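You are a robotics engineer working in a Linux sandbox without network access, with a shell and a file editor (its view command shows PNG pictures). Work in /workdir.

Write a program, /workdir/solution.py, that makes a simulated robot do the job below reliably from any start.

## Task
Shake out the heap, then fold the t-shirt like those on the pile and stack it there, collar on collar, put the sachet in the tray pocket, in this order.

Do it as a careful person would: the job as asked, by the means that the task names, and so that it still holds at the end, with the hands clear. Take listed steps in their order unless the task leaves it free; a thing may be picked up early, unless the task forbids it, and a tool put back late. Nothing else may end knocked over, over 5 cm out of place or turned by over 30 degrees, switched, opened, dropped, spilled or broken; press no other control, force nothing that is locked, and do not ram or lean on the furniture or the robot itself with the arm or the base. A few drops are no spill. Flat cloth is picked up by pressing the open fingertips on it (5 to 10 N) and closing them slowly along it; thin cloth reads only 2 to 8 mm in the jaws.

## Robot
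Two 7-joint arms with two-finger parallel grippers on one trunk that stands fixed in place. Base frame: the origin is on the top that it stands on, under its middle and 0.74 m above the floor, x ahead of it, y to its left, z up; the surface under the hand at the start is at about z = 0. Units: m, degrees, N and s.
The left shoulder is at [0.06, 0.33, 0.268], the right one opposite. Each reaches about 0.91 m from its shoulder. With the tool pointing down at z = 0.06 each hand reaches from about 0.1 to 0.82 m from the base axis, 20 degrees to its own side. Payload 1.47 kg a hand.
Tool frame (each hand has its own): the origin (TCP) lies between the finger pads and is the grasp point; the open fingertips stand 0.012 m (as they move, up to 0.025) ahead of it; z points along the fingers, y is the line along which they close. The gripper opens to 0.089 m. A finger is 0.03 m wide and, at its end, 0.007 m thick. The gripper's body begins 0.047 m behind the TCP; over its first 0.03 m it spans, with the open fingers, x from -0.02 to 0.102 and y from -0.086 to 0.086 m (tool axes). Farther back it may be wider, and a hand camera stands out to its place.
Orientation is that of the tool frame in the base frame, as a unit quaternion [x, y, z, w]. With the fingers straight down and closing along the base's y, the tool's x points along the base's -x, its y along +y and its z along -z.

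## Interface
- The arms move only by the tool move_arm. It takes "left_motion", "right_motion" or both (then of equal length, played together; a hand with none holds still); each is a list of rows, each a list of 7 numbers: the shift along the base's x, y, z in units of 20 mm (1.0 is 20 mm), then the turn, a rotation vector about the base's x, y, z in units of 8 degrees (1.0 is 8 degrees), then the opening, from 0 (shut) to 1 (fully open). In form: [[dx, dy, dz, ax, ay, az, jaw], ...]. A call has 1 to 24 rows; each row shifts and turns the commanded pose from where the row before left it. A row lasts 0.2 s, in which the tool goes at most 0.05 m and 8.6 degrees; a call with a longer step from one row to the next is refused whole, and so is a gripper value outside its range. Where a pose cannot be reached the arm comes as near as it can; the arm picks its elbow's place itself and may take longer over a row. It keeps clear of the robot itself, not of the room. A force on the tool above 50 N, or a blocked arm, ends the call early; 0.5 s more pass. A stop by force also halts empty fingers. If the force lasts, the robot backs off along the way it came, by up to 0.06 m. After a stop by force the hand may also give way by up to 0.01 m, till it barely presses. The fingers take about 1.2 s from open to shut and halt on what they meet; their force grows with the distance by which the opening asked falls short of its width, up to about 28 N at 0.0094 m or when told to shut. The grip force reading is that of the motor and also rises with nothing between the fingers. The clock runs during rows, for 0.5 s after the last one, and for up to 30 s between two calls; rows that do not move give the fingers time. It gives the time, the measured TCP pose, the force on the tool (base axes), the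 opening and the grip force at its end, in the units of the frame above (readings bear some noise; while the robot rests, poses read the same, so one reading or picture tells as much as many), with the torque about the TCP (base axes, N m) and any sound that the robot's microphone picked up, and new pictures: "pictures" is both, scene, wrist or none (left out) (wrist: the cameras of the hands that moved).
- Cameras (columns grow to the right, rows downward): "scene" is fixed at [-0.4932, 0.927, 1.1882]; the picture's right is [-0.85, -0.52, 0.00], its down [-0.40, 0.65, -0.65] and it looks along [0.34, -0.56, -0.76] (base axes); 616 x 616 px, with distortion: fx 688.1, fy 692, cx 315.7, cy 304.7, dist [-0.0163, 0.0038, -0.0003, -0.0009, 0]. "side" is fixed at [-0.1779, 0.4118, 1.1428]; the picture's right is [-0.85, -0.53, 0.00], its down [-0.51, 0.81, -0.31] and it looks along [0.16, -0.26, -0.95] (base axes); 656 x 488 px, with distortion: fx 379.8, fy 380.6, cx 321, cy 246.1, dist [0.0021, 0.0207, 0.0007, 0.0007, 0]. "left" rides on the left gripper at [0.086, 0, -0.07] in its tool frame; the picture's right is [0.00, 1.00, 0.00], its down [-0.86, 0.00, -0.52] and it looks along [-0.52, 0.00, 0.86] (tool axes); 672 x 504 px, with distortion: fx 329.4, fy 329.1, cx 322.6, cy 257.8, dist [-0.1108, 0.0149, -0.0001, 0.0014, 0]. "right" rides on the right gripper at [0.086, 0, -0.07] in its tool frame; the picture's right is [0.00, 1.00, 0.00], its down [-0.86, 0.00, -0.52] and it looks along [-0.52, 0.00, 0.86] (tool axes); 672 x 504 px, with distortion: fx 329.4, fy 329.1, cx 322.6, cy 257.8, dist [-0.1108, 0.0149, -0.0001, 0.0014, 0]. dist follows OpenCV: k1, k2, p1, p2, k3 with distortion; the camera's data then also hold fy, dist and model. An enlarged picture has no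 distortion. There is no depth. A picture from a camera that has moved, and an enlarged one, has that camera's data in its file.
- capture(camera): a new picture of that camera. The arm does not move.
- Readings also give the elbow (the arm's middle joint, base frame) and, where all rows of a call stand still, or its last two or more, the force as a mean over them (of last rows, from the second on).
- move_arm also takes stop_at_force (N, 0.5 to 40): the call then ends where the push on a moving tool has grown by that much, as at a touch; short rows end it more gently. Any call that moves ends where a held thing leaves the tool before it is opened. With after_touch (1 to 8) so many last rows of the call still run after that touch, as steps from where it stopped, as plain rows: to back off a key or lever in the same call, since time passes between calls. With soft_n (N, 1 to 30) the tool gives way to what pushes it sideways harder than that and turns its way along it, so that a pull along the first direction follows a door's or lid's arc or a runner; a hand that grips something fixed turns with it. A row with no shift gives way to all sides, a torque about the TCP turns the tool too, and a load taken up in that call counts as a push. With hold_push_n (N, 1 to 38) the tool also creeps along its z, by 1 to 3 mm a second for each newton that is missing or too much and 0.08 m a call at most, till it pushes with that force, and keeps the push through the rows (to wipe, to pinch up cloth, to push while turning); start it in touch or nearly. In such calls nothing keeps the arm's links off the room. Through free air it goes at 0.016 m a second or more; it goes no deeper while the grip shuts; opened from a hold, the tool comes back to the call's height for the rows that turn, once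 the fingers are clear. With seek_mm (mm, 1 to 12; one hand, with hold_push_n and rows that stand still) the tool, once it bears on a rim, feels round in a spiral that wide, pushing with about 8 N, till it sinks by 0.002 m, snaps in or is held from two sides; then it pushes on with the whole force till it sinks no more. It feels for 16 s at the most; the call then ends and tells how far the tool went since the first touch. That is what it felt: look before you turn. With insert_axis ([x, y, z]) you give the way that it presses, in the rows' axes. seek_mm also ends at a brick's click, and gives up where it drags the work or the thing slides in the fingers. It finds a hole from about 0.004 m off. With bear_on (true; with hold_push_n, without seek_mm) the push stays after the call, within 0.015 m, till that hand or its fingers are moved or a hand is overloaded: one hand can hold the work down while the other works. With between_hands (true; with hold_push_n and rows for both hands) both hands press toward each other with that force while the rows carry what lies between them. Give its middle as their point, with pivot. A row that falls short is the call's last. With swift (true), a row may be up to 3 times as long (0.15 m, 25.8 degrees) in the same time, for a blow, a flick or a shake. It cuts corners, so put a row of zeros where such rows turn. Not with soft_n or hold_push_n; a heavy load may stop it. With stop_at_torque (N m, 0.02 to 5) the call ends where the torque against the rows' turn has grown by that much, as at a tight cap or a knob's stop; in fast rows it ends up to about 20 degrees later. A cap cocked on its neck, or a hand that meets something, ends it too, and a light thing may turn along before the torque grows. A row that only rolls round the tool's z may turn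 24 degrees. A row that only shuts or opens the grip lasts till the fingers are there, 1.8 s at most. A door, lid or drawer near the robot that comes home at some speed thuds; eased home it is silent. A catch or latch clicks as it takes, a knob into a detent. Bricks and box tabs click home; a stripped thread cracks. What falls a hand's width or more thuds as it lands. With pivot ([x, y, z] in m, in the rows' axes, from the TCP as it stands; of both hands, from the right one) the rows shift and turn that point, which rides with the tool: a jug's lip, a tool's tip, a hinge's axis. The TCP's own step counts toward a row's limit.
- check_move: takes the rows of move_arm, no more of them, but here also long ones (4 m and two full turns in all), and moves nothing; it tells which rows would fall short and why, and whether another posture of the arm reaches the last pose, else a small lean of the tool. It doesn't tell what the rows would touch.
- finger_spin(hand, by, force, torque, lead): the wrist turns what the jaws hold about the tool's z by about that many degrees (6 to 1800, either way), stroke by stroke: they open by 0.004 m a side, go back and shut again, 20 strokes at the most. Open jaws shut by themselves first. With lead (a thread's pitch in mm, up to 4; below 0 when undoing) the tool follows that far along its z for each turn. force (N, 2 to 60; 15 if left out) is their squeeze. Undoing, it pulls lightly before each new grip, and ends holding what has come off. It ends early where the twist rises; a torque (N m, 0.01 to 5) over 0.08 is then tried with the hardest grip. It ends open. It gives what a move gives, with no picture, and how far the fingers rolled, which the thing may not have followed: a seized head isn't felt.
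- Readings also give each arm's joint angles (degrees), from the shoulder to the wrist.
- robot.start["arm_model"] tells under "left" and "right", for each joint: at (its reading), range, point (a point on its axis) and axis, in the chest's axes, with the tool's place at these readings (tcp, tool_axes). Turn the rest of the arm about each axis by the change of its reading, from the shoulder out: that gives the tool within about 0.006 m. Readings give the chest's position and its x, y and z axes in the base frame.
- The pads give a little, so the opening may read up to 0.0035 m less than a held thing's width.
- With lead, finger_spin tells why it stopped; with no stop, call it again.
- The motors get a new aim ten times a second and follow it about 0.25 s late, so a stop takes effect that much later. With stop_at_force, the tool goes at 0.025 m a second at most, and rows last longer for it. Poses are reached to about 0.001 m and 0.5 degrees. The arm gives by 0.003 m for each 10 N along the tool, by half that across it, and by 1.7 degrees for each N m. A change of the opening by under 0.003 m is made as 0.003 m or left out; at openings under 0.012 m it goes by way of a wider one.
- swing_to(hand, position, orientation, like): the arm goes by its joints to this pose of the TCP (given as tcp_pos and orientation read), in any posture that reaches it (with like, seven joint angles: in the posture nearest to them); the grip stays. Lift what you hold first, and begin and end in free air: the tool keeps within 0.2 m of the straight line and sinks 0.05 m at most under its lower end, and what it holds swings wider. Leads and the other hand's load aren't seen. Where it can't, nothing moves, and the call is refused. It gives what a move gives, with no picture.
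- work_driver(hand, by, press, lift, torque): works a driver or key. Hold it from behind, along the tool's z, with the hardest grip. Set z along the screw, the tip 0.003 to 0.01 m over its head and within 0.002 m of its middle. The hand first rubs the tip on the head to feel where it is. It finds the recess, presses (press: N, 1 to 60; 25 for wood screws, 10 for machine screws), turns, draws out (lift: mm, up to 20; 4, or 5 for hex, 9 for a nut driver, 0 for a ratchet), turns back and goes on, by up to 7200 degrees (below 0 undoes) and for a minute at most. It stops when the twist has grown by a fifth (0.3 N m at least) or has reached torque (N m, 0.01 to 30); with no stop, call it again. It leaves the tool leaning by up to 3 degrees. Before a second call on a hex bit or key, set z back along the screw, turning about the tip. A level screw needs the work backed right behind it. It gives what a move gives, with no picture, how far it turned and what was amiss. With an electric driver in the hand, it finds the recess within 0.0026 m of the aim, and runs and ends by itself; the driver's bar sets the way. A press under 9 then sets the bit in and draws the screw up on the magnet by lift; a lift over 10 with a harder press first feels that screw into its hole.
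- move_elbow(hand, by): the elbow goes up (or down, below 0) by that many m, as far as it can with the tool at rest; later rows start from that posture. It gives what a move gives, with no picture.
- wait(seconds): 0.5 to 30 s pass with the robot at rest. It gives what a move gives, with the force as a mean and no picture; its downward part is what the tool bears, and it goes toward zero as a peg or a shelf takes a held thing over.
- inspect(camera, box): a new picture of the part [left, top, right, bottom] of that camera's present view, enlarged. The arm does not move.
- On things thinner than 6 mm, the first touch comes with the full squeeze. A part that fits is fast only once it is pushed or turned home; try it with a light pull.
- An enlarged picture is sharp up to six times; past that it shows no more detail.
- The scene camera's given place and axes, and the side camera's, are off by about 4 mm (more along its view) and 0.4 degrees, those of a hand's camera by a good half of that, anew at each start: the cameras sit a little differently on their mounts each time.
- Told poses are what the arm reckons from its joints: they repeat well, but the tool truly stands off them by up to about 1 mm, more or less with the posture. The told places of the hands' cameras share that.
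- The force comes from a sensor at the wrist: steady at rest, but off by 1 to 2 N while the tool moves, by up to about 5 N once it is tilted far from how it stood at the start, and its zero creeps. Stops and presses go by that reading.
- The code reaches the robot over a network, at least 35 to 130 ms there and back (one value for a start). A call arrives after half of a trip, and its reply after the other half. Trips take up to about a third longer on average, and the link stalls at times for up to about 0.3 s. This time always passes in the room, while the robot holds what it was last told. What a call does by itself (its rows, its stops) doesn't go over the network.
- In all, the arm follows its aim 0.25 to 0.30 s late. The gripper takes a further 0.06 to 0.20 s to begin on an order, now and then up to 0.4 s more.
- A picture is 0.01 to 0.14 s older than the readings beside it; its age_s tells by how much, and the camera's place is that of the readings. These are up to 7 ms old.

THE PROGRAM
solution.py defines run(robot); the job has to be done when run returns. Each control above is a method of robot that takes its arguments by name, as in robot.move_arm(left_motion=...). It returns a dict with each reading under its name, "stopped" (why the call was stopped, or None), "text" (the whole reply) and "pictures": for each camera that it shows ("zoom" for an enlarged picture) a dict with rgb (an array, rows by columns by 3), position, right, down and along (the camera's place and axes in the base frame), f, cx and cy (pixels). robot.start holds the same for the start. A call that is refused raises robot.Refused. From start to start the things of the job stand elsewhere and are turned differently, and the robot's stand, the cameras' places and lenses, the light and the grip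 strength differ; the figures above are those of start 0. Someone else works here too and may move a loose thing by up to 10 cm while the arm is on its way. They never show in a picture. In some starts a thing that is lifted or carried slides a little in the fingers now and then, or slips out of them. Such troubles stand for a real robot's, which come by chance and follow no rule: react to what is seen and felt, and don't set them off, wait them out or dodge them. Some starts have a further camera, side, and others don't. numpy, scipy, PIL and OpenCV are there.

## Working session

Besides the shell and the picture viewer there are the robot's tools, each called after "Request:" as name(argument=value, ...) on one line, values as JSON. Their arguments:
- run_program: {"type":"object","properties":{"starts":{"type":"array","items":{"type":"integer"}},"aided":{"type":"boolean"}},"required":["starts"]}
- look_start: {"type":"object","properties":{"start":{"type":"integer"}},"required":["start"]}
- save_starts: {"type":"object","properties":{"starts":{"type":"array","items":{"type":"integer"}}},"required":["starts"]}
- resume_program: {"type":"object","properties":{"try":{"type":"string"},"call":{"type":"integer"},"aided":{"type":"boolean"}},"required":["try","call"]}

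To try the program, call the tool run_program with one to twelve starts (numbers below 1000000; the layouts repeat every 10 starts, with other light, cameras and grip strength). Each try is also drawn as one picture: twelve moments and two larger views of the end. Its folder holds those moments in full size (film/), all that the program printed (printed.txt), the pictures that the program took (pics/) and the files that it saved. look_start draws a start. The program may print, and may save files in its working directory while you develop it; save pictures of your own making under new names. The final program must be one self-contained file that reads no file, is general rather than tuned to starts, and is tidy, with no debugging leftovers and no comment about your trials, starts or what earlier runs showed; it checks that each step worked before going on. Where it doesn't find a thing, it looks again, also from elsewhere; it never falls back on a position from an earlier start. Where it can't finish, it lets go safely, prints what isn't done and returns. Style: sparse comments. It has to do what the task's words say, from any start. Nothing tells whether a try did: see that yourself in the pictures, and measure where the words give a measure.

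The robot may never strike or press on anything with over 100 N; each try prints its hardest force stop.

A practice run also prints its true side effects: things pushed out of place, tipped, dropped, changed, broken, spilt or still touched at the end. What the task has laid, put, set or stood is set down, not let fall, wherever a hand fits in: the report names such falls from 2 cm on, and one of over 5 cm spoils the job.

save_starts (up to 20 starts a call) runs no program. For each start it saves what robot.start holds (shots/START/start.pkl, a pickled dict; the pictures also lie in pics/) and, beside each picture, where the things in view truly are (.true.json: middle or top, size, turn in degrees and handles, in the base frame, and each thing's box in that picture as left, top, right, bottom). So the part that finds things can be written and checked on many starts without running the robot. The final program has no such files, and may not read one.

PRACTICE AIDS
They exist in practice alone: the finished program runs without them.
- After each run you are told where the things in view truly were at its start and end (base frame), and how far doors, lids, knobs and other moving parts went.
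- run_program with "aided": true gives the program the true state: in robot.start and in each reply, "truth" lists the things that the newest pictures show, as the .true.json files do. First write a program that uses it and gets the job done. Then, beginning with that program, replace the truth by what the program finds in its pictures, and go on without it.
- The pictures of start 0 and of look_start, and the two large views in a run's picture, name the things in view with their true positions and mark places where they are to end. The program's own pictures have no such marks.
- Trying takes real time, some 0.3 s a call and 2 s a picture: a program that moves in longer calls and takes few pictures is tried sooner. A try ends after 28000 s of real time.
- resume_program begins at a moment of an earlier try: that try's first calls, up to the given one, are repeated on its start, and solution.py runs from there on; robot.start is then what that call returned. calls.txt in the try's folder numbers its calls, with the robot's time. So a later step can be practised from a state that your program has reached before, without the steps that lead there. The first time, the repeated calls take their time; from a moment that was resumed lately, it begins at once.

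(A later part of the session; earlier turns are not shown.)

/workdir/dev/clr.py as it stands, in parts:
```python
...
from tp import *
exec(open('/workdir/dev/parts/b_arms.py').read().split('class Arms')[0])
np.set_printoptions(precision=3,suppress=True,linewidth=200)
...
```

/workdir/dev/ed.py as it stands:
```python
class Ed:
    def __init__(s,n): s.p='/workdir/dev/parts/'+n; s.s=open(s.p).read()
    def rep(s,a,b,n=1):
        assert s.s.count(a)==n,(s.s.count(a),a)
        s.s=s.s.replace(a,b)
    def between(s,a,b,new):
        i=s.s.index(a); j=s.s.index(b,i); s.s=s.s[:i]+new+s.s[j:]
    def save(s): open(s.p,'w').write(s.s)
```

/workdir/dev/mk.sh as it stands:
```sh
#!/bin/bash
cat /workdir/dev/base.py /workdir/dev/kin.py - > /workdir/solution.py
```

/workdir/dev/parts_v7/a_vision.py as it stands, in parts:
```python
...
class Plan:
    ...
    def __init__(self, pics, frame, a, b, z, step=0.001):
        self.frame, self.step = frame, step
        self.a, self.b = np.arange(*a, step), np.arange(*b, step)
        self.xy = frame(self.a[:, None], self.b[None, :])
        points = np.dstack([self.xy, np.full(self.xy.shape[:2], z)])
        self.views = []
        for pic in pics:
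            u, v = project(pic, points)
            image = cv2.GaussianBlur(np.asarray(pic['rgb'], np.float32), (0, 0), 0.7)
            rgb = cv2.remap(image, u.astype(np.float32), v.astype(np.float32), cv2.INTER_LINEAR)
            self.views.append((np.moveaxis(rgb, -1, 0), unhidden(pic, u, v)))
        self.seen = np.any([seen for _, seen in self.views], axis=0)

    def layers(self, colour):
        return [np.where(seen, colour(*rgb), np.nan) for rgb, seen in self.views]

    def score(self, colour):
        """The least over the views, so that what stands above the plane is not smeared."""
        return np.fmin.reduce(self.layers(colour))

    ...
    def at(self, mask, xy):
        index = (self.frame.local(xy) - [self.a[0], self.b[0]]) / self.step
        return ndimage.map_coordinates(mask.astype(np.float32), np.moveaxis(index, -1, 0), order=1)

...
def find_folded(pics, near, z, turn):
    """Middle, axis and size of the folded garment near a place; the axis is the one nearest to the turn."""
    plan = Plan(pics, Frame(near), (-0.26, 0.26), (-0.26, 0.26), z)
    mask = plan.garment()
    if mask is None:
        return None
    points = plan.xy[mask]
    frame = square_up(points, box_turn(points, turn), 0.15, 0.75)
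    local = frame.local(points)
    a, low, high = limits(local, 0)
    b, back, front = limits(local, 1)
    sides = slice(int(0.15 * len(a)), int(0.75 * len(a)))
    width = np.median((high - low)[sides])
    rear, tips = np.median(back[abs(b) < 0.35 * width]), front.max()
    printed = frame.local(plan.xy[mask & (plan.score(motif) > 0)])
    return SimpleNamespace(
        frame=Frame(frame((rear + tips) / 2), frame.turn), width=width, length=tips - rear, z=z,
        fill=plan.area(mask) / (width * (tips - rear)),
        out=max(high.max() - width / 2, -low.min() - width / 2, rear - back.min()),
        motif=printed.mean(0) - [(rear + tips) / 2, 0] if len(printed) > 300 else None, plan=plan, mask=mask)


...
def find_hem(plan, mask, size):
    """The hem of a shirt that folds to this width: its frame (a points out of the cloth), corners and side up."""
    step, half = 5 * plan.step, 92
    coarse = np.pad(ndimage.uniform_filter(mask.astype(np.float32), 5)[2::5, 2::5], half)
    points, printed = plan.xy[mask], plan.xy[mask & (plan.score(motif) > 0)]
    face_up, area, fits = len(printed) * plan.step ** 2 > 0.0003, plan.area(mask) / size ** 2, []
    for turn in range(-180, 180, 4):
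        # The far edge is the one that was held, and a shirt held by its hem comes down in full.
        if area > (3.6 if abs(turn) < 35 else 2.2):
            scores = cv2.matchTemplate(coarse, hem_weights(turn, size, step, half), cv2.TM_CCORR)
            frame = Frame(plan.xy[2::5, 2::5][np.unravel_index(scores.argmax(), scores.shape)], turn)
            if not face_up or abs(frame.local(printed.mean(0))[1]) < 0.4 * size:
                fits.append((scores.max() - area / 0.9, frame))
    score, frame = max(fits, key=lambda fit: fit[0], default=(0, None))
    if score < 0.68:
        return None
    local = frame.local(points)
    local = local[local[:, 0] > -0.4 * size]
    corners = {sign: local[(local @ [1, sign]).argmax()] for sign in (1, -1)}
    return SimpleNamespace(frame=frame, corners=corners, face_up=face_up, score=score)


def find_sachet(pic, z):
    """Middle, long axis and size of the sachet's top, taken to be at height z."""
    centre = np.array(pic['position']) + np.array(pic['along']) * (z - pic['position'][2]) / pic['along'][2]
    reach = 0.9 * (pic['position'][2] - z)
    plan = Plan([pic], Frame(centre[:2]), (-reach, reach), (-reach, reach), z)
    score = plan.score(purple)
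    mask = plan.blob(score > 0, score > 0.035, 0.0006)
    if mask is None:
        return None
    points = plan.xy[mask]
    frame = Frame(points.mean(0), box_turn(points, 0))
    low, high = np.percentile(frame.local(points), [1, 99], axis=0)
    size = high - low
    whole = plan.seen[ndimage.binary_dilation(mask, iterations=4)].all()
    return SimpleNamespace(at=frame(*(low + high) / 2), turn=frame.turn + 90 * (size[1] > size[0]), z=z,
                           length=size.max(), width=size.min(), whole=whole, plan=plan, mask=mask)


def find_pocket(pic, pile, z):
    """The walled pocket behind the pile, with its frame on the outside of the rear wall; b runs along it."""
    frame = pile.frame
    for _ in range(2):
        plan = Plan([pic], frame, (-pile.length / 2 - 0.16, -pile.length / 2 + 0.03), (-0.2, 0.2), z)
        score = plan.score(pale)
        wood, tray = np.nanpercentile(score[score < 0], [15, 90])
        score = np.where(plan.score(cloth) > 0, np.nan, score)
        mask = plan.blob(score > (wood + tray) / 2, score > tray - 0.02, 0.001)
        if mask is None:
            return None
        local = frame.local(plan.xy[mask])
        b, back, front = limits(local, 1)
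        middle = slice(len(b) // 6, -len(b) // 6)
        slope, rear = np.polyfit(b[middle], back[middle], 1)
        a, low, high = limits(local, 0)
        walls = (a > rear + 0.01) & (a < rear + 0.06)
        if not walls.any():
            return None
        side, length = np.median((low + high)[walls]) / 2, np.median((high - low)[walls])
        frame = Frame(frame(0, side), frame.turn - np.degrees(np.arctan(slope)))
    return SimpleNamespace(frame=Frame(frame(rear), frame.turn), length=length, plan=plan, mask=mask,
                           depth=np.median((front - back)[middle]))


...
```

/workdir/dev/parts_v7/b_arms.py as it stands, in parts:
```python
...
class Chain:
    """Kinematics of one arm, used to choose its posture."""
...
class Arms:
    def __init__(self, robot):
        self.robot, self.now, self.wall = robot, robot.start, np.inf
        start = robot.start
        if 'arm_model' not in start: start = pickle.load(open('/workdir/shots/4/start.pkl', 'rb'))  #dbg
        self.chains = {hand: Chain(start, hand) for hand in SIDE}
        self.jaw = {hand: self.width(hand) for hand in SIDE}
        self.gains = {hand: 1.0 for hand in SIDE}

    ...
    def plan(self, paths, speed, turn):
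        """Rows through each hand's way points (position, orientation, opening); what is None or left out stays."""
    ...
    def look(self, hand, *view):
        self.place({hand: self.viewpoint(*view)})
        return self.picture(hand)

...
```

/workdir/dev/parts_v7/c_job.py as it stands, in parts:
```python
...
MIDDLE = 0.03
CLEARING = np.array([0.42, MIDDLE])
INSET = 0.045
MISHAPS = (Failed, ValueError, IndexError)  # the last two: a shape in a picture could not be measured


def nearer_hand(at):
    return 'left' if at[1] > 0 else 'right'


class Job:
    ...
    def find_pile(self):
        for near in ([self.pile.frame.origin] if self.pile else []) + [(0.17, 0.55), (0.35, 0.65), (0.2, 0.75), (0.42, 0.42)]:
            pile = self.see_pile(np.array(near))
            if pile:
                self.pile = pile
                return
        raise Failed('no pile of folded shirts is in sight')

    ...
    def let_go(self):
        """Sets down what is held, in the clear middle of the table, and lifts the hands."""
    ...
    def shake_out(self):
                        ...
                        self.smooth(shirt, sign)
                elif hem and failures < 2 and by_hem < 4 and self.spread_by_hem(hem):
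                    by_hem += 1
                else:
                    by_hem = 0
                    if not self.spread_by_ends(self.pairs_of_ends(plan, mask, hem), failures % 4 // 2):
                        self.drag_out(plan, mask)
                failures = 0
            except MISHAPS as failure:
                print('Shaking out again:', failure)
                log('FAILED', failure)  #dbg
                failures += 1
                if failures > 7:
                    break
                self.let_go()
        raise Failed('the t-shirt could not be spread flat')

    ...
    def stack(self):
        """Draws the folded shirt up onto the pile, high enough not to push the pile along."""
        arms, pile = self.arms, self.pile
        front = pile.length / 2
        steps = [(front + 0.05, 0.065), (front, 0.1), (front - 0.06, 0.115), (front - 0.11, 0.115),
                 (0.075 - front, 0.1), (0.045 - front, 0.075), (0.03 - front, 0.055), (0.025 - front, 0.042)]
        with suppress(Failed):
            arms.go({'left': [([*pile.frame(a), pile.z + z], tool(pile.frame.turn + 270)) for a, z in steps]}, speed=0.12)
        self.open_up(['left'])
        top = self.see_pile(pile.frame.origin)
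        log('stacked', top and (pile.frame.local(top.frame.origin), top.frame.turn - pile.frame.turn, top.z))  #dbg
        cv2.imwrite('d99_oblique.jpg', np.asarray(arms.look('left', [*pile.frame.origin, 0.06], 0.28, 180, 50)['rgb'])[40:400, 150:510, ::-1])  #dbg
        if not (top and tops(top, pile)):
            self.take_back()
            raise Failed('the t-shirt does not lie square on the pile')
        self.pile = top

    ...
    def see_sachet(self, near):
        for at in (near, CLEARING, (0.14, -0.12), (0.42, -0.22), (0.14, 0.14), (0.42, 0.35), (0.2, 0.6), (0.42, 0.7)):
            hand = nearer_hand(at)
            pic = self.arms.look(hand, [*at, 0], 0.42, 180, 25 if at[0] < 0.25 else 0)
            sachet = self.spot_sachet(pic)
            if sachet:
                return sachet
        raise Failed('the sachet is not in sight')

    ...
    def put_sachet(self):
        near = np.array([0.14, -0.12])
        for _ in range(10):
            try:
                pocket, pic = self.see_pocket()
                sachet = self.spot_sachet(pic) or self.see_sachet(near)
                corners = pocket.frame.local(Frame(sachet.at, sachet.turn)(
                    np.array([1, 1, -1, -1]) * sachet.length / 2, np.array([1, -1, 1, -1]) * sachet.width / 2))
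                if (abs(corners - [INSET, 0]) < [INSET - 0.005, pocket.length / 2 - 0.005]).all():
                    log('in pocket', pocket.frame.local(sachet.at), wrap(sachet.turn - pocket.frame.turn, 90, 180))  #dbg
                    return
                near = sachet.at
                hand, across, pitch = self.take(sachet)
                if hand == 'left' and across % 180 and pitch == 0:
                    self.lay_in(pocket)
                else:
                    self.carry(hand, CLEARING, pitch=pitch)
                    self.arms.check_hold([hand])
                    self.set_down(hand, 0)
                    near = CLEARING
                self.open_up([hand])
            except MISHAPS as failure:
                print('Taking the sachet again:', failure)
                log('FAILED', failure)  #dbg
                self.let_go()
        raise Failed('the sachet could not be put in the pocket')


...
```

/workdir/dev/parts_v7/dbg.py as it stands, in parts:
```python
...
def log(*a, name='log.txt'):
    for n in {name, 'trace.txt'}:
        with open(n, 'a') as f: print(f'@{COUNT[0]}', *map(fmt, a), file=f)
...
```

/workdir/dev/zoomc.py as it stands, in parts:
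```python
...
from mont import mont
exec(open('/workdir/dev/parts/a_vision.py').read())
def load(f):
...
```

```bash
cd /workdir; for d in runs/03[6-9]_* runs/04*_*; do f=$(find $d -name trace.txt | head -1); [ -n "$f" ] && python - "$f" <<'E'
import sys,re
L=open(sys.argv[1]).read().split('\n')
for i,l in enumerate(L):
    if ' smooth ' in l:
        # find the wiper call: the last move_arm with one hand before rise
        blk=[x for x in L[i+1:i+16]]
        one=[(blk[k],blk[k+1]) for k in range(len(blk)-2) if 'move_arm' in blk[k] and blk[k+1].startswith('     ') and not blk[k+2].startswith('     ')]
        if len(one)>=2:
            print(sys.argv[1].split('/')[1], l[:16], '|', re.sub(r' q=.*','',one[0][1].strip()), '|', re.sub(r' q=.*','',one[1][1].strip()), 'STOP' if 'STOP' in one[1][0] else '')
E
done | cut -c1-220 | tail -50
```

```text
037_start81 @48 smooth -1 | l [0.285, 0.0962, 0.0274] w=0.0256 g=1.1 F=[-2.3, 0.9, 12.5] | r [0.2983, -0.2614, 0.0272] w=0.0252 g=0.3 F=[-1.3, 0.7, 3.5] 
037_start82 @48 smooth 1 | r [0.2917, -0.0583, 0.0278] w=0.0248 g=0.2 F=[-0.4, -1.0, 9.8] | l [0.2898, 0.2998, 0.0285] w=0.0248 g=0.4 F=[0.4, -0.9, 1.2] 
037_start82 @54 smooth -1 | l [0.2913, 0.0994, 0.0278] w=0.0248 g=0.0 F=[-1.8, 0.2, 9.1] | r [0.2904, -0.2573, 0.0288] w=0.0245 g=0.2 F=[-0.2, 0.6, 1.3] 
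037_start82 @229 smooth 1 | r [0.2856, -0.0353, 0.028] w=0.0252 g=1.3 F=[-2.9, -1.7, 12.5] | l [0.2937, 0.3217, 0.0281] w=0.0252 g=0.1 F=[0.6, -0.7, -0.4] 
037_start82 @235 smooth -1 | l [0.2905, 0.123, 0.0276] w=0.0252 g=0.8 F=[-1.6, 0.9, 13.8] | r [0.2792, -0.2347, 0.0301] w=0.0248 g=0.0 F=[-0.2, 0.2, 1.1] 
037_start82 @264 smooth 1 | r [0.3062, -0.055, 0.028] w=0.0248 g=0.9 F=[-1.2, -1.9, 12.4] | l [0.303, 0.3028, 0.0276] w=0.0245 g=0.0 F=[0.5, -0.8, -0.3] 
037_start82 @270 smooth -1 | l [0.3061, 0.1044, 0.0276] w=0.0252 g=0.8 F=[-1.7, -0.3, 11.0] | r [0.3075, -0.2502, 0.032] w=0.0269 g=5.8 F=[-0.3, 12.3, 1.8] 
037_start83 @48 smooth 1 | r [0.2879, -0.0612, 0.0272] w=0.0248 g=0.6 F=[-2.1, -0.6, 12.1] | l [0.2767, 0.296, 0.0285] w=0.0252 g=0.4 F=[0.1, -1.3, 1.3] 
037_start83 @54 smooth -1 | l [0.2834, 0.0973, 0.0274] w=0.0248 g=0.4 F=[-1.7, 0.9, 11.6] | r [0.2921, -0.2604, 0.0277] w=0.0252 g=0.0 F=[-0.1, -0.3, 0.1] 
037_start84 @48 smooth -1 | l [0.2816, 0.0988, 0.0274] w=0.0248 g=0.4 F=[-0.7, 0.8, 11.5] | r [0.2929, -0.2567, 0.0286] w=0.0255 g=0.2 F=[-0.1, 1.1, 0.8] 
037_start85 @48 smooth -1 | l [0.2808, 0.0973, 0.0271] w=0.0246 g=0.0 F=[-2.6, 1.7, 14.3] | r [0.2916, -0.2598, 0.0286] w=0.025 g=0.6 F=[-0.2, 0.8, 1.4] 
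037_start87 @48 smooth 1 | r [0.2887, -0.0547, 0.0269] w=0.0253 g=0.7 F=[-1.7, -1.8, 11.5] | l [0.2813, 0.3013, 0.0282] w=0.0253 g=0.6 F=[0.3, -0.6, 0.9] 
037_start87 @54 smooth -1 | l [0.2863, 0.1023, 0.0272] w=0.0256 g=0.5 F=[-1.6, 2.2, 12.6] | r [0.2893, -0.2542, 0.0277] w=0.025 g=0.5 F=[-0.4, 1.3, 1.6] 
037_start88 @180 smooth 1 | r [0.3042, -0.0388, 0.0273] w=0.0253 g=0.3 F=[-1.8, -1.1, 11.9] | l [0.3164, 0.3159, 0.029] w=0.0272 g=5.2 F=[-0.4, -9.2, 1.0] 
037_start88 @186 smooth -1 | l [0.3103, 0.1188, 0.0272] w=0.0248 g=0.4 F=[-3.4, 1.0, 12.6] | r [0.2944, -0.2386, 0.0267] w=0.0245 g=0.1 F=[0.0, 0.0, 0.3] 
037_start88 @215 smooth 1 | r [0.3259, -0.0335, 0.0273] w=0.0253 g=0.2 F=[-1.6, -1.0, 10.9] | l [0.3397, 0.3237, 0.0277] w=0.0248 g=0.1 F=[-0.6, 0.3, 0.2] 
037_start88 @221 smooth -1 | l [0.3324, 0.125, 0.0277] w=0.0248 g=0.8 F=[-2.2, 0.7, 9.8] | r [0.3153, -0.2332, 0.0276] w=0.0248 g=0.3 F=[0.1, 0.2, 0.3] 
037_start88 @250 smooth 1 | r [0.3081, -0.0465, 0.0278] w=0.0165 g=1.5 F=[0.1, -0.4, 11.8] | l [0.3027, 0.3076, 0.0291] w=0.0267 g=4.2 F=[0.3, -8.0, 1.0] 
037_start88 @256 smooth -1 | l [0.3071, 0.1096, 0.0275] w=0.0248 g=1.0 F=[-1.2, 2.1, 11.3] | r [0.3085, -0.2419, 0.029] w=0.0275 g=3.3 F=[-0.9, 17.3, 0.6] 
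037_start89 @48 smooth 1 | r [0.2996, -0.0654, 0.0272] w=0.0252 g=0.2 F=[-2.4, -1.5, 12.6] | l [0.2855, 0.2922, 0.0281] w=0.0256 g=0.8 F=[0.1, -1.1, 0.8] 
037_start89 @54 smooth -1 | l [0.2945, 0.0924, 0.0275] w=0.0248 g=0.6 F=[-2.0, 2.2, 12.7] | r [0.3054, -0.264, 0.0273] w=0.0248 g=0.0 F=[-0.1, 0.1, 0.1] 
037_start90 @99 smooth 1 | r [0.2896, -0.0636, 0.0272] w=0.0256 g=0.9 F=[-1.3, -2.5, 11.5] | l [0.2766, 0.2929, 0.0277] w=0.0244 g=0.1 F=[-0.7, -0.2, 0.0] 
037_start90 @105 smooth -1 | l [0.2859, 0.0923, 0.0271] w=0.0252 g=0.2 F=[-1.8, 0.4, 11.5] | r [0.296, -0.2631, 0.0277] w=0.0248 g=0.9 F=[-0.1, 1.7, 1.1] 
037_start90 @115 smooth 1 | r [0.2827, -0.0665, 0.0273] w=0.0252 g=1.4 F=[-1.2, -2.4, 11.5] | l [0.2656, 0.2895, 0.0279] w=0.026 g=0.0 F=[-0.1, -0.5, -0.4] 
037_start90 @144 smooth 1 | r [0.2781, -0.0432, 0.0272] w=0.0248 g=0.4 F=[-2.4, -1.3, 11.1] | l [0.2915, 0.3136, 0.0274] w=0.0248 g=0.0 F=[0.0, -0.3, 0.0] 
037_start90 @150 smooth -1 | l [0.2857, 0.1125, 0.0272] w=0.0244 g=0.1 F=[-2.4, 0.4, 11.7] | r [0.27, -0.2384, 0.0298] w=0.0276 g=3.1 F=[-0.4, 14.2, 3.1] 
037_start90 @282 smooth 1 | r [0.3146, -0.032, 0.0275] w=0.0236 g=1.5 F=[-1.6, -0.6, 10.3] | l [0.3258, 0.3235, 0.0285] w=0.0248 g=3.1 F=[0.2, -4.7, 0.3] 
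037_start90 @288 smooth -1 | l [0.3203, 0.1251, 0.028] w=0.0236 g=0.4 F=[1.5, 0.1, 9.0] | r [0.306, -0.2318, 0.0253] w=0.0244 g=0.0 F=[0.1, -0.2, 2.1] 
037_start91 @80 smooth 1 | r [0.2928, -0.0398, 0.0271] w=0.0251 g=0.3 F=[-2.9, -1.5, 11.3] | l [0.2886, 0.3153, 0.0285] w=0.0267 g=5.6 F=[-0.5, -11.6, 1.5] 
037_start91 @86 smooth -1 | l [0.2923, 0.1174, 0.0273] w=0.0251 g=1.5 F=[-2.1, 3.4, 13.9] | r [0.2916, -0.2395, 0.0266] w=0.0248 g=0.2 F=[-0.8, -0.5, -0.3] 
037_start91 @115 smooth 1 | r [0.2816, -0.0583, 0.0272] w=0.0248 g=0.4 F=[-2.8, -1.4, 11.7] | l [0.2744, 0.2986, 0.0285] w=0.026 g=0.1 F=[0.0, -0.1, 0.1] 
037_start91 @125 smooth 1 | r [0.2841, -0.0397, 0.0273] w=0.0248 g=0.1 F=[-2.2, -1.7, 11.8] | l [0.2698, 0.3168, 0.0275] w=0.0248 g=0.0 F=[0.1, -0.2, 0.2] 
037_start91 @154 smooth 1 | r [0.3016, -0.0574, 0.0271] w=0.0248 g=0.5 F=[-2.8, -1.5, 10.9] | l [0.2919, 0.2983, 0.0275] w=0.0248 g=0.0 F=[0.0, -0.1, 0.1] 
037_start91 @164 smooth 1 | r [0.2952, -0.0509, 0.0271] w=0.0251 g=0.3 F=[-1.8, -2.7, 11.3] | l [0.2844, 0.3038, 0.0274] w=0.026 g=0.1 F=[0.2, -0.2, -0.1] 
037_start91 @193 smooth 1 | r [0.303, -0.0582, 0.0271] w=0.0248 g=0.2 F=[-2.5, -1.1, 10.6] | l [0.288, 0.2984, 0.0277] w=0.0251 g=0.0 F=[-0.2, -0.2, 0.1] 
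037_start91 @199 smooth -1 | l [0.2976, 0.0979, 0.0273] w=0.0248 g=0.0 F=[-1.5, 0.5, 9.6] | r [0.3083, -0.2574, 0.0276] w=0.0257 g=1.1 F=[-0.9, 0.7, 1.5] 
037_start91 @209 smooth 1 | r [0.2928, -0.0629, 0.0273] w=0.0239 g=0.3 F=[-3.2, -1.1, 11.4] | l [0.2772, 0.2918, 0.0291] w=0.0267 g=5.6 F=[1.0, -11.8, 0.9] 
039_start101 @48 smooth -1 | l [0.2803, 0.0896, 0.0271] w=0.025 g=0.5 F=[-0.4, 2.4, 10.1] | r [0.3022, -0.2666, 0.0294] w=0.0253 g=0.5 F=[0.3, 0.7, 1.1] 
039_start94 @48 smooth -1 | l [0.2835, 0.1005, 0.0269] w=0.0252 g=1.2 F=[-1.9, 2.3, 11.1] | r [0.288, -0.2561, 0.0279] w=0.0248 g=0.8 F=[-0.6, 2.1, 2.4] 
039_start96 @48 smooth -1 | l [0.2885, 0.0951, 0.0274] w=0.0248 g=0.1 F=[-0.6, 1.3, 9.9] | r [0.3004, -0.261, 0.028] w=0.0248 g=0.7 F=[-0.2, 1.2, 1.0] 
039_start97 @224 smooth 1 | r [0.285, -0.054, 0.027] w=0.0257 g=0.6 F=[-1.4, -2.1, 12.1] | l [0.2709, 0.3014, 0.0286] w=0.0265 g=6.4 F=[0.0, -11.9, 2.0] 
039_start97 @230 smooth -1 | l [0.2794, 0.1046, 0.0283] w=0.0254 g=1.6 F=[-2.0, 0.4, 12.2] | r [0.2911, -0.2531, 0.0261] w=0.025 g=0.0 F=[0.3, -0.1, -0.3] 
042_start114 @48 smooth -1 | l [0.2843, 0.0928, 0.0272] w=0.0248 g=0.9 F=[-0.2, 0.5, 10.5] | r [0.2988, -0.1979, 0.0292] w=0.0253 g=0.0 F=[-0.1, -0.2, 0.0] STOP
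042_start115 @48 smooth 1 | r [0.2929, -0.0584, 0.0267] w=0.0247 g=0.5 F=[-2.7, -1.8, 11.6] | l [0.281, 0.2982, 0.0279] w=0.0255 g=0.3 F=[-0.1, -1.2, 0.9] 
042_start116 @48 smooth -1 | l [0.2853, 0.0928, 0.0274] w=0.0252 g=0.9 F=[-1.5, 1.3, 10.3] | r [0.2959, -0.2641, 0.0288] w=0.0248 g=0.2 F=[-0.1, 0.4, -0.1] 
042_start119 @48 smooth -1 | l [0.2903, 0.0929, 0.0275] w=0.0248 g=0.2 F=[-0.7, 0.9, 10.1] | r [0.302, -0.2629, 0.0281] w=0.0251 g=1.0 F=[0.2, 1.2, 0.9] 
042_start119 @298 smooth 1 | r [0.3025, -0.0628, 0.0272] w=0.0257 g=0.5 F=[-1.2, -1.7, 10.6] | l [0.2923, 0.2933, 0.0281] w=0.0248 g=0.3 F=[0.1, -1.1, 1.0] 
042_start119 @304 smooth -1 | l [0.2989, 0.0936, 0.0277] w=0.0251 g=0.8 F=[-1.3, 1.4, 12.0] | r [0.3047, -0.2633, 0.0279] w=0.0248 g=0.2 F=[0.1, 0.9, 0.7] 
042_start120 @48 smooth -1 | l [0.2837, 0.0965, 0.0275] w=0.0248 g=0.6 F=[-1.2, 1.3, 11.6] | r [0.3003, -0.2586, 0.0269] w=0.026 g=3.0 F=[0.2, 6.4, 1.5] 
042_start123 @68 smooth 1 | r [0.2843, -0.0438, 0.0273] w=0.0251 g=0.4 F=[-0.7, -2.1, 11.6] | l [0.2773, 0.3127, 0.0277] w=0.0251 g=0.9 F=[0.0, -1.1, 1.2] 
```

```bash
cd /workdir; python - <<'E'
import re,glob,numpy as np
rows=[]
for f in sorted(glob.glob('runs/03[0-9]_*/log.txt')+glob.glob('runs/04*/log.txt')):
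    pk=pl=None;L=open(f).read().split('\n')
    for i,l in enumerate(L):
        m=re.search(r'd\d+ (packet|pile) \{frame: F\(\[\s*([-\d.]+)\s+([-\d.]+)\s*\] ([-\d.]+)\), width: ([\d.]+), length: ([\d.]+).*motif: \[\s*([-\d.]+)\s+([-\d.]+)\s*\]',l)
        if m:
            v=[float(x) for x in m.groups()[1:]]
            if m.group(1)=='packet': pk=v
            else: prev,pl=pl,v
        m=re.search(r'stacked \[\[\s*([-\d.]+)\s+([-\d.]+)\s*\], ([-\d.]+), ([\d.]+)',l)
        if m and pk and prev:
            a,b,t,z=map(float,m.groups())
            c,s=np.cos(np.radians(prev[2])),np.sin(np.radians(prev[2]))
            d=np.array(pk[:2])-prev[:2]
            rows.append([a,b,t,-s*d[0]+c*d[1],pk[2]-prev[2],pk[6],pk[3],pl[3]-prev[3],pl[4]-prev[4],prev[2],pl[6]])
            print(f.split('/')[1],np.round(rows[-1],3))
R=np.array(rows);np.set_printoptions(precision=2,suppress=True,linewidth=200)
print('a b turn | b0 turn0 motif_b width dW dL pileturn topmotif');print(np.corrcoef(R.T)[2]); print(R.mean(0)*1000,R.std(0)*1000)
E
```

```text
037_start80 [ 2.000e-03  1.000e-03  1.769e+00 -5.000e-03  8.000e-01 -1.000e-03
  1.920e-01  1.100e-02  4.000e-03  3.700e+00 -1.000e-03]
037_start81 [ 3.00e-03  1.00e-03 -2.33e-01 -1.00e-03  1.00e-01  3.00e-03  1.83e-01
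  2.00e-03  6.00e-03  7.80e+00  2.00e-03]
037_start83 [ 5.00e-03 -2.00e-03 -1.52e-01  1.00e-03  7.00e-01  3.00e-03  1.86e-01
  3.00e-03 -5.00e-03  1.15e+01  3.00e-03]
037_start84 [ 5.000e-03 -4.000e-03 -1.971e+00 -6.000e-03  5.000e-01  2.000e-03
  1.800e-01  2.000e-03  3.000e-03  4.800e+00  2.000e-03]
037_start85 [ 6.00e-03  0.00e+00 -2.13e+00 -6.00e-03 -1.70e+00  6.00e-03  1.88e-01
  4.00e-03  2.00e-03  1.76e+01  2.00e-03]
037_start87 [ 0.004 -0.002 -1.142 -0.005  1.5    0.004  0.184  0.006  0.006  0.1
  0.003]
037_start89 [ 5.000e-03 -5.000e-03 -4.789e+00 -4.000e-03  1.000e+00  4.000e-03
  1.930e-01  7.000e-03  1.000e-02  1.090e+01 -1.000e-03]
039_start100 [ 5.00e-03 -1.00e-03 -9.80e-02 -5.00e-03  8.00e-01  7.00e-03  1.86e-01
  7.00e-03 -9.00e-03  3.50e+00  5.00e-03]
039_start103 [ 1.10e-02 -3.00e-03 -4.47e-01 -5.00e-03 -6.00e-01 -3.00e-03  1.86e-01
  8.00e-03  6.00e-03  1.13e+01 -1.00e-03]
039_start94 [ 6.80e-02  1.00e-03  3.20e-01 -4.00e-03  8.00e-01  9.00e-03  1.87e-01
  4.00e-03  1.35e-01  4.80e+00  6.00e-03]
039_start94 [ 5.000e-03 -3.000e-03 -1.666e+00 -8.000e-03 -4.300e+00  1.200e-02
  1.900e-01  1.100e-02 -1.000e-03  4.900e+00  8.000e-03]
039_start95 [ 1.20e-02 -8.00e-03 -4.02e+00 -2.00e-03  3.00e-01 -1.20e-02  1.91e-01
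  6.00e-03  1.20e-02  1.73e+01 -1.00e-02]
039_start96 [ 0.008 -0.004 -1.415 -0.009  0.3    0.003  0.181  0.004  0.004  0.3
  0.002]
039_start97 [ 0.024 -0.001 -0.434 -0.004  1.     0.     0.187 -0.002  0.02   0.7
  0.   ]
039_start98 [ 3.000e-03 -5.000e-03 -1.622e+00  1.000e-03 -1.000e-01  7.000e-03
  1.870e-01  0.000e+00 -4.000e-03 -2.000e-01  7.000e-03]
039_start99 [ 3.00e-03 -1.00e-03  2.35e-01 -6.00e-03  3.00e-01  2.40e-02  2.00e-01
  1.60e-02 -1.00e-02  1.05e+01  2.20e-02]
042_start114 [ 2.500e-02 -1.000e-03  1.023e+00 -6.000e-03  3.000e-01  1.200e-02
  1.890e-01  6.000e-03  2.500e-02  5.100e+00  7.000e-03]
042_start114 [ 8.000e-03 -1.200e-02 -5.763e+00 -3.000e-03  1.600e+00  5.000e-03
  1.840e-01  8.000e-03 -3.000e-03  5.100e+00  3.000e-03]
042_start115 [ 6.000e-03 -4.000e-03 -2.725e+00 -3.000e-03 -2.000e+00  4.000e-03
  2.000e-01  1.300e-02  9.000e-03  1.750e+01  1.000e-03]
042_start116 [ 2.000e-03 -1.200e-02 -3.457e+00 -4.000e-03  1.000e-01  4.000e-03
  1.820e-01  9.000e-03 -4.000e-03  4.000e-01  4.000e-03]
042_start117 [1.20e-02 1.00e-03 5.77e-01 0.00e+00 2.10e+00 1.40e-02 2.03e-01 1.30e-02
 1.00e-02 7.00e-01 1.20e-02]
042_start118 [ 0.004 -0.003 -2.653 -0.003  0.9   -0.003  0.191  0.007  0.01  -0.3
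 -0.007]
042_start120 [ 6.00e-03 -4.00e-03 -8.26e-01 -3.00e-03  1.90e+00 -3.00e-03  1.96e-01
  2.00e-02  8.00e-03  3.80e+00 -2.00e-03]
042_start121 [ 4.00e-03 -0.00e+00  1.91e-01 -3.00e-03  1.50e+00  3.00e-03  1.86e-01
  1.00e-03  1.00e-03  7.40e+00  2.00e-03]
042_start122 [-0.     0.002  0.655 -0.003 -0.9    0.007  0.18   0.001 -0.002 -0.1
  0.006]
042_start123 [ 2.000e-03 -4.000e-03 -2.278e+00 -3.000e-03  1.300e+00  4.000e-03
  1.900e-01  8.000e-03  6.000e-03  1.140e+01  1.000e-03]
042_start124 [ 6.000e-03 -3.000e-03 -3.606e+00 -1.000e-03  5.000e-01  4.000e-03
  1.900e-01  8.000e-03  1.000e-03  4.600e+00  1.000e-03]
042_start125 [-4.00e-03 -1.00e-03  1.99e-01 -6.00e-03  2.00e-01  1.00e-02  1.79e-01
  4.00e-03  0.00e+00  1.78e+01  9.00e-03]
a b turn | b0 turn0 motif_b width dW dL pileturn topmotif
[ 0.18  0.81  1.   -0.09  0.05  0.33  0.   -0.07  0.17 -0.17  0.42]
[    8.57    -2.75 -1302.07    -3.67   317.86     4.61   188.25     6.68     8.57  6532.14     3.07] [  12.92    3.42 1821.57    2.39 1290.64    6.44    6.03    4.88   25.51 5846.25    5.75]
```

```bash
cd /workdir; cp -r dev/parts dev/parts_v7b; python - <<'E'
import sys; sys.path.insert(0,'dev')
from ed import Ed
e=Ed('c_job.py')
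e.rep("""(0.075 - front, 0.1), (0.045 - front, 0.075), (0.03 - front, 0.055), (0.025 - front, 0.042)]""",
      """(0.073 - front, 0.1), (0.043 - front, 0.075), (0.028 - front, 0.055), (0.023 - front, 0.042)]""")
e.rep("[([*pile.frame(a), pile.z + z], tool","[([*pile.frame(a, 0.003), pile.z + z], tool")
e.rep("""INSET = 0.045
""","""INSET = 0.045
PILE_VIEWS = [(0.17, 0.55), (0.35, 0.65), (0.2, 0.75), (0.42, 0.42)]
TABLE_VIEWS = [(0.14, -0.12), (0.42, MIDDLE), (0.42, -0.22), (0.14, 0.14), (0.42, 0.35), (0.2, 0.6), (0.42, 0.7)]
""")
e.rep("[(0.17, 0.55), (0.35, 0.65), (0.2, 0.75), (0.42, 0.42)]:\n            pile","PILE_VIEWS:\n            pile")
e.rep("""        for at in (near, CLEARING, (0.14, -0.12), (0.42, -0.22), (0.14, 0.14), (0.42, 0.35), (0.2, 0.6), (0.42, 0.7)):
            hand = nearer_hand(at)
            pic = self.arms.look(hand, [*at, 0], 0.42, 180, 25 if at[0] < 0.25 else 0)
""","""        for at in ([] if near is None else [near]) + TABLE_VIEWS:
            pic = self.arms.look(nearer_hand(at), [*at, 0], 0.42, 180, 25 if at[0] < 0.25 else 0)
""")
e.rep("""        near = np.array([0.14, -0.12])
        for _ in range(10):""","""        near = None
        for _ in range(10):""")
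e.save()
e=Ed('a_vision.py')
e.rep("""    whole = plan.seen[ndimage.binary_dilation(mask, iterations=4)].all()
""","")
e.rep("width=size.min(), whole=whole, plan","width=size.min(), plan")
e.save()
E
cat > dev/build.py <<'E'
import sys,re
P='/workdir/dev/parts/'
a,b,c,d=(open(P+f).read() for f in ('a_vision.py','b_arms.py','c_job.py','dbg.py'))
mode=sys.argv[1]
if mode=='final':
    s=''.join(l for l in (a+b+c).splitlines(True) if not l.rstrip().endswith('#dbg'))
    for x,y in [("else None, plan=plan, mask=mask)","else None)"),("width=size.min(), plan=plan, mask=mask)","width=size.min())"),
                ("length=length, plan=plan, mask=mask,\n                           depth=","length=length, depth="),
                ("face_up=face_up, score=score)","face_up=face_up)"),
                ("        start = robot.start\n        self.chains = {hand: Chain(start, hand)","        self.chains = {hand: Chain(robot.start, hand)")]:
        assert s.count(x)==1,x
        s=s.replace(x,y)
else:
    s=a+'\n'+d+b+c
    if len(sys.argv)>2: s+='\n\n'+open(sys.argv[2]).read()
compile(s,'s','exec')
open('/workdir/solution.py','w').write(s); print(len(s.splitlines()),'lines')
E
python dev/build.py final; python -m pyflakes solution.py 2>&1 | head; python - <<'E'
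import ast,re,builtins,collections
s=open('/workdir/solution.py').read(); t=ast.parse(s)
names=collections.Counter(re.findall(r'[A-Za-z_]\w*',s))
for n in ast.walk(t):
    if isinstance(n,(ast.FunctionDef,ast.ClassDef)) and names[n.name]<2: print('unused def',n.name)
    if isinstance(n,ast.FunctionDef):
        st={x.id for x in ast.walk(n) if isinstance(x,ast.Name) and isinstance(x.ctx,ast.Store)}|{a.arg for a in n.args.args}
        ld={x.id for x in ast.walk(n) if isinstance(x,ast.Name) and isinstance(x.ctx,ast.Load)}
        if st-ld-{'_','self'}: print(n.name,'unused',st-ld-{'_','self'})
stores={x.id for x in ast.walk(t) if isinstance(x,ast.Name) and isinstance(x.ctx,ast.Store)}|{a.arg for x in ast.walk(t) if isinstance(x,ast.arguments) for a in x.args+([x.vararg] if x.vararg else [])+([x.kwarg] if x.kwarg else [])}|{n.name for n in ast.walk(t) if isinstance(n,(ast.FunctionDef,ast.ClassDef,ast.ExceptHandler))}|{(a.asname or a.name) for n in ast.walk(t) if isinstance(n,(ast.Import,ast.ImportFrom)) for a in n.names}
print('undefined',{x.id for x in ast.walk(t) if isinstance(x,ast.Name)}-stores-set(dir(builtins)))
attrs={x.attr for x in ast.walk(t) if isinstance(x,ast.Attribute) and isinstance(x.ctx,ast.Load)}
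for n in ast.walk(t):
    if isinstance(n,ast.Call) and getattr(n.func,'id','')=='SimpleNamespace':
        print([k.arg for k in n.keywords if k.arg not in attrs],end=' ')
print({x.attr for x in ast.walk(t) if isinstance(x,ast.Attribute) and isinstance(x.ctx,ast.Store)}-attrs)
print(max(map(len,s.splitlines())), [l for l in s.splitlines() if 'dbg' in l or 'open(' in l])
E
grep -n '#' solution.py | cut -c1-170; cat dev/replay2.py
```

```text
1173 lines
python3.13: No module named pyflakes
pale unused {'g'}
unused def __call__
undefined set()
[] [] [] [] [] [] [] {'seen'}
141 []
16:BODY, SLEEVE = 0.87, 1.36  # half the width of a spread t-shirt, in widths of a folded one
53:# ---------------------------------------------------------------- pictures
280:        # The far edge is the one that was held, and a shirt held by its hem comes down in full.
363:# ---------------------------------------------------------------- arms
646:# ---------------------------------------------------------------- the job
653:MISHAPS = (Failed, ValueError, IndexError)  # the last two: a shape in a picture could not be measured
764:    # ------------------------------------------------------------ shaking out
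806:            # Laid by one side, the shirt comes down with its hem where both hands reach it.
812:            # What trailed last hung lowest and is a true corner; it is paired with each of the held ends in turn.
842:        # Laid by its sleeves, a shirt on its back may hide the print under its shoulders.
861:        # Only when lifted straight from its back do the sleeves curl so that they land on top, where a stroke turns them out.
934:    # ------------------------------------------------------------ folding
989:    # ------------------------------------------------------------ stacking
1053:    # ------------------------------------------------------------ the sachet
# stub robot that serves the recorded pictures in a given order, to catch coding errors
import sys,os,glob,traceback
src=open('/workdir/dev/replay.py').read().split("P=lambda")[0]
exec(src)
import solution
solution.variant=lambda: 'std'
d=sys.argv[1]
f=[glob.glob(f'/workdir/runs/{d}/pics/{int(n):03d}_*.png')[0] for n in sys.argv[2].split()]
try: solution._run(R(f)) if hasattr(solution,'_run') else run(R(f))
except BaseException: traceback.print_exc()
if os.path.exists('log.txt'): print(open('log.txt').read()[-int(os.environ.get('TAIL',1500)):]); os.remove('log.txt')
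```

```bash
cd /workdir; python - <<'E'
import sys; sys.path.insert(0,'dev')
from ed import Ed
e=Ed('a_vision.py')
e.rep("""        self.seen = np.any([seen for _, seen in self.views], axis=0)
""","")
e.rep("""    def layers(self, colour):
        return [np.where(seen, colour(*rgb), np.nan) for rgb, seen in self.views]

""","")
e.rep("np.fmin.reduce(self.layers(colour))","np.fmin.reduce([np.where(seen, colour(*rgb), np.nan) for rgb, seen in self.views])")
e.save()
E
grep -n "layers\|\.seen" dev/parts/*.py; python dev/build.py final; cp solution.py dev/final_v1.py; cat dev/replay.py | head -40; python dev/replay2.py 037_start85 "4 5 7 10 12 13 16 36 37 60 61 89 90 104 105 118 119 122 124 133 135 137 146 148" 2>&1 | tail -20
```

```text
1169 lines
# runs the job logic against recorded pictures with a stub robot, to catch coding errors
import sys,pickle,os,glob,json,traceback
sys.path[:0]=['/workdir','/workdir/dev']; os.makedirs('/tmp/smoke',exist_ok=True); os.chdir('/tmp/smoke')
from solution import *
from geo import load
class R:
    class Refused(Exception): pass
    def __init__(s,files):
        s.start=pickle.load(open('/workdir/shots/4/start.pkl','rb')); s.now={k:v for k,v in s.start.items() if k.startswith(('left','right'))}; s.files=files; s.now.update(stopped=None,text='every row is in reach')
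    def swing_to(s,hand,position,orientation,like):
        s.now=dict(s.now); s.now.update({hand+'_tcp_pos':position,hand+'_orientation':orientation,hand+'_joint angles':like}); return s.now
    def move_arm(s,**k):
        s.now=dict(s.now,stopped=None)
        s.now=dict(s.now)
        for h in SIDE:
            if h+'_motion' in k:
                m=np.array(k[h+'_motion']); assert len(m)<=24 and np.isfinite(m).all()
                lim=3 if k.get('swift') else 1
                assert np.linalg.norm(m[:,:3],axis=1).max()<=2.5*lim and np.linalg.norm(m[:,3:6],axis=1).max()<=1.075*lim,m
                if 'stop_at_force' in k and len(m)>3 and abs(m[0,1])>0.01: m=m[:1]; s.now['stopped']='as was asked'
                o=Rot.from_quat(s.now[h+'_orientation'])
                for r in m: o=Rot.from_rotvec(r[3:6]*8,degrees=True)*o
                s.now.update({h+'_tcp_pos':list(np.array(s.now[h+'_tcp_pos'])+m[:,:3].sum(0)*.02),h+'_orientation':o.as_quat(),h+'_gripper_width':max(m[-1,6]*OPEN,0.004)})
        return s.now
    def check_move(s,**k): return s.now
    def capture(s,camera):
        while not s.files[0].endswith(camera+'.png'): s.files.pop(0)
        return {'pictures':{camera:load(s.files.pop(0))}}
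P=lambda d:sorted(glob.glob(f'/workdir/runs/{d}/pics/*.png'))
f=[x for x in P(sys.argv[1]) if '/000_' not in x]
f+=f[-2:]*int(sys.argv[2])
import solution
if len(sys.argv)>3: solution.variant=lambda: sys.argv[3]
try: run(R(f))
except BaseException: traceback.print_exc()
if os.path.exists('log.txt'): print(open('log.txt').read()[-int(os.environ.get('TAIL',1500)):]); os.remove('log.txt')
Taking the sachet again: list index out of range
Taking the sachet again: list index out of range
Taking the sachet again: list index out of range
Taking the sachet again: list index out of range
Taking the sachet again: list index out of range
Taking the sachet again: list index out of range
Taking the sachet again: list index out of range
Taking the sachet again: list index out of range
Taking the sachet again: list index out of range
Taking the sachet again: list index out of range
Not done: putting the sachet in the pocket (the sachet could not be put in the pocket).
```

```bash
cd /workdir; ls runs/037_start85/pics/*.png | xargs -n1 basename | tr '\n' ' '; echo; python dev/replay2.py 037_start85 "$(ls runs/037_start85/pics/*.png | xargs -n1 basename | cut -c1-3 | grep -v -E '^(000|121)' | sed 's/^0*//' | awk '$1<=16 || $1==36 || $1==37 || $1>=60' | tr '\n' ' ')" 2>&1 | head -5
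```

```text
000_left.png 000_right.png 000_scene.png 000_side.png 004_left.png 005_right.png 007_left.png 010_left.png 012_left.png 013_right.png 016_right.png 036_left.png 037_right.png 060_left.png 061_right.png 073_left.png 074_right.png 089_left.png 090_right.png 104_left.png 105_right.png 118_left.png 119_right.png 122_left.png 124_left.png 133_left.png 135_left.png 137_left.png 146_left.png 148_left.png 150_left.png 153_left.png 155_right.png 160_right.png 162_right.png 173_left.png 177_left.png 181_left.png 183_left.png 191_left.png 198_left.png 
/workdir/solution.py:86: RuntimeWarning: divide by zero encountered in divide
  dark = np.minimum(blue(r, g, b) + 0.07, 0.6 - r / np.percentile(r, 70))
/workdir/solution.py:86: RuntimeWarning: invalid value encountered in divide
  dark = np.minimum(blue(r, g, b) + 0.07, 0.6 - r / np.percentile(r, 70))
Folding again: a side fold is not straight
```

```bash
cd /workdir; sed -i 's|0.6 - r / np.percentile(r, 70))|0.6 - r / (np.percentile(r, 70) + 0.1))|' dev/parts/a_vision.py; python dev/build.py final; cp solution.py dev/final_v1.py; python dev/replay2.py 037_start85 "4 5 7 10 12 13 16 36 37 60 61 89 90 104 105 118 119 122 124 133 135 137 146 148 150 153 155 160 162 173 177 181 183 191 198" 2>&1 | head -5
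```

```text
1169 lines
numpy/lib/_nanfunctions_impl.py:1616: RuntimeWarning: Mean of empty slice
  return np.nanmean(a, axis, out=out, keepdims=keepdims)
Traceback (most recent call last):
  File "/workdir/dev/replay2.py", line 9, in <module>
    try: solution._run(R(f)) if hasattr(solution,'_run') else run(R(f))
```

```bash
cd /workdir; python dev/replay2.py 037_start85 "4 5 7 10 12 13 16 36 37 60 61 89 90 104 105 118 119 122 124 133 135 137 146 148 150 153 155 160 162 173 177 181 183 191 198" 2>&1 | tail -30; grep -E "^@" runs/037_start85/log.txt | cut -c1-150 | sed -n 1,60p
```

```text
numpy/lib/_nanfunctions_impl.py:1616: RuntimeWarning: Mean of empty slice
  return np.nanmean(a, axis, out=out, keepdims=keepdims)
Traceback (most recent call last):
  File "/workdir/dev/replay2.py", line 9, in <module>
    try: solution._run(R(f)) if hasattr(solution,'_run') else run(R(f))
                                                              ~~~^^^^^^
  File "/workdir/solution.py", line 1164, in run
    step()
    ~~~~^^
  File "/workdir/solution.py", line 1136, in put_sachet
    pocket, pic = self.see_pocket()
                  ~~~~~~~~~~~~~~~^^
  File "/workdir/solution.py", line 1056, in see_pocket
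    pocket = find_pocket(pic, self.pile, 0.026)
  File "/workdir/solution.py", line 314, in find_pocket
    wood, tray = np.nanpercentile(score[score < 0], [15, 90])
    ^^^^^^^^^^
TypeError: cannot unpack non-iterable numpy.float32 object
@4 wall 0.694
@8 d01 pile {frame: F([0.18 0.57] 17.6), width: 0.178, length: 0.222, z: 0.040, fill: 0.949, out: 0.003, motif: [-0.068  0.002]}
@11 d02 spread [0.028, None]
@13 d03 ends {right: [[ 0.339 -0.272], 94.645, 184.645], left: [[ 0.28  -0.097], 314.671, 224.671]}
@22 span 0.423
@29 d04 spread [0.098, {frame: F([0.287 0.032] -176.0), corners: {1: [-0.002  0.158], -1: [-0.005 -0.155]}, face_up: True, score: 0.818}]
@29 hem grips {left: [[0.294 0.17 ], 4, 274.000], right: [[ 0.311 -0.106], 4, 94.000]} True
@38 span 0.293
@48 d05 spread [0.146, {frame: F([0.597 0.027] 0.0), corners: {1: [-0.003  0.161], -1: [-0.003 -0.156]}, face_up: False, score: 0.910}]
@48 collar [-0.218 -0.007]
@48 flat {turn: 2.023, mid: [0.597 0.03 ], length: 0.440, lo: [0.884 0.87 ], hi: [0.909 0.892], slope: 0.040, sleeves: [1.341, 1.317], narrowest: 0.88
@48 smooth -1
@58 d06 spread [0.144, {frame: F([0.592 0.022] 0.0), corners: {1: [-0.004  0.16 ], -1: [-0.002 -0.157]}, face_up: False, score: 0.913}]
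@58 collar [-0.211 -0.014]
@58 flat {turn: 2.967, mid: [0.592 0.024], length: 0.429, lo: [0.89  0.856], hi: [0.931 0.896], slope: 0.036, sleeves: [1.392, 1.352], narrowest: 0.88
@58 side -1 {right: [0.213, 0.127], left: [-0.084, 0.204]}
@63 wads [0.004, 0.004]
@70 d07 side [-0.003 -0.004 -0.005 -0.006 -0.008 -0.01  -0.013 -0.012]
@70 side 1 {left: [0.214, 0.122], right: [-0.070, 0.211]}
@75 wads [0.004, 0.004]
@82 d08 side [-0.001 -0.    -0.001 -0.002 -0.005 -0.005 -0.005 -0.006]
@82 across 3.432 [0.592 0.026] [0.159 0.   ]
@87 wads [0.004, 0.005]
@94 d09 packet {frame: F([0.526 0.022] 4.2), width: 0.178, length: 0.223, z: 0.022, fill: 0.916, out: 0.006, motif: [-0.06   0.005]}
@99 d10 pile {frame: F([0.18 0.57] 17.6), width: 0.179, length: 0.225, z: 0.038, fill: 0.945, out: 0.002, motif: [-0.07   0.003]}
@106 d11 packet {frame: F([0.471 0.656] 15.9), width: 0.188, length: 0.228, z: 0.022, fill: 0.903, out: 0.002, motif: [-0.065  0.006]}
@110 d12 pile {frame: F([0.18 0.57] 17.6), width: 0.178, length: 0.224, z: 0.040, fill: 0.944, out: 0.002, motif: [-0.069  0.003]}
@120 d13 pile {frame: F([0.185 0.572] 15.5), width: 0.182, length: 0.226, z: 0.070, fill: 0.937, out: 0.005, motif: [-0.067  0.002]}
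@120 stacked [[0.006 0.   ], -2.130, 0.082]
@124 d14 pocket {frame: F([-0.017  0.489] 11.9), length: 0.319, depth: 0.095}
@126 d15 sachet {at: [ 0.073 -0.156], turn: 14.036, z: 0.012, length: 0.070, width: 0.045, whole: True}
@129 take right 270 12
@131 hover {at: [ 0.073 -0.156], turn: 14.697, z: 0.012, length: 0.069, width: 0.046, whole: True}
@133 hover {at: [ 0.073 -0.157], turn: 14.744, z: 0.012, length: 0.069, width: 0.049, whole: True}
@136 grip 0.070
@143 d16 pocket {frame: F([-0.017  0.486] 11.0), length: 0.330, depth: 0.095}
@143 park for left {left: -0.130}
@146 d17 sachet {at: [0.418 0.033], turn: -26.147, z: 0.012, length: 0.068, width: 0.044, whole: True}
@148 take left 90 0
@150 hover {at: [0.423 0.03 ], turn: -26.565, z: 0.012, length: 0.068, width: 0.045, whole: True}
@152 hover {at: [0.423 0.031], turn: -25.741, z: 0.012, length: 0.068, width: 0.045, whole: True}
@155 grip 0.069
@159 d18 pocket2 {frame: F([-0.004  0.457] 15.9), length: 0.173, depth: 0.053}
@161 height 0.029
@165 d19 pocket {frame: F([-0.022  0.512] 14.8), length: 0.250, depth: 0.093}
@165 d20 sachet {at: [0.008 0.594], turn: 100.222, z: 0.020, length: 0.068, width: 0.044, whole: True}
@165 in pocket [0.051 0.072] 85.452
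```

```bash
cd /workdir; python - <<'E'
import sys; sys.path.insert(0,'dev')
from ed import Ed
e=Ed('a_vision.py')
e.rep("""        wood, tray = np.nanpercentile(score[score < 0], [15, 90])
""","""        if not (score < 0).any():
            return None
        wood, tray = np.percentile(score[score < 0], [15, 90])
""")
e.save()
e=Ed('c_job.py')
e.rep("""        except MISHAPS as failure:
            job.let_go()
""","""        except Exception as failure:
            job.let_go()
""")
e.save()
E
python dev/build.py final; cp solution.py dev/final_v1.py; python dev/replay2.py 037_start85 "4 5 7 10 12 13 16 36 37 60 61 89 90 104 105 118 119 122 124 133 135 146 148 153 155 160 162 173 177 181 183 191 198" 2>&1 | head -8
```

```text
1171 lines
Folding again: the t-shirt does not lie square on the pile
Shaking out again: list index out of range
Shaking out again: list index out of range
Shaking out again: list index out of range
Shaking out again: list index out of range
Shaking out again: list index out of range
Shaking out again: list index out of range
Shaking out again: list index out of range
```

```bash
cd /workdir; python dev/replay2.py 037_start85 "4 5 7 10 12 13 16 36 37 60 61 89 90 104 105 118 119 122 124 133 135 137 146 148 153 155 160 162 173 177 181 183 191 198" 2>&1 | head -8
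```

```text
Taking the sachet again: a finger came down on something
Taking the sachet again: list index out of range
Taking the sachet again: list index out of range
Taking the sachet again: list index out of range
Taking the sachet again: list index out of range
Taking the sachet again: list index out of range
Taking the sachet again: list index out of range
Taking the sachet again: list index out of range
```

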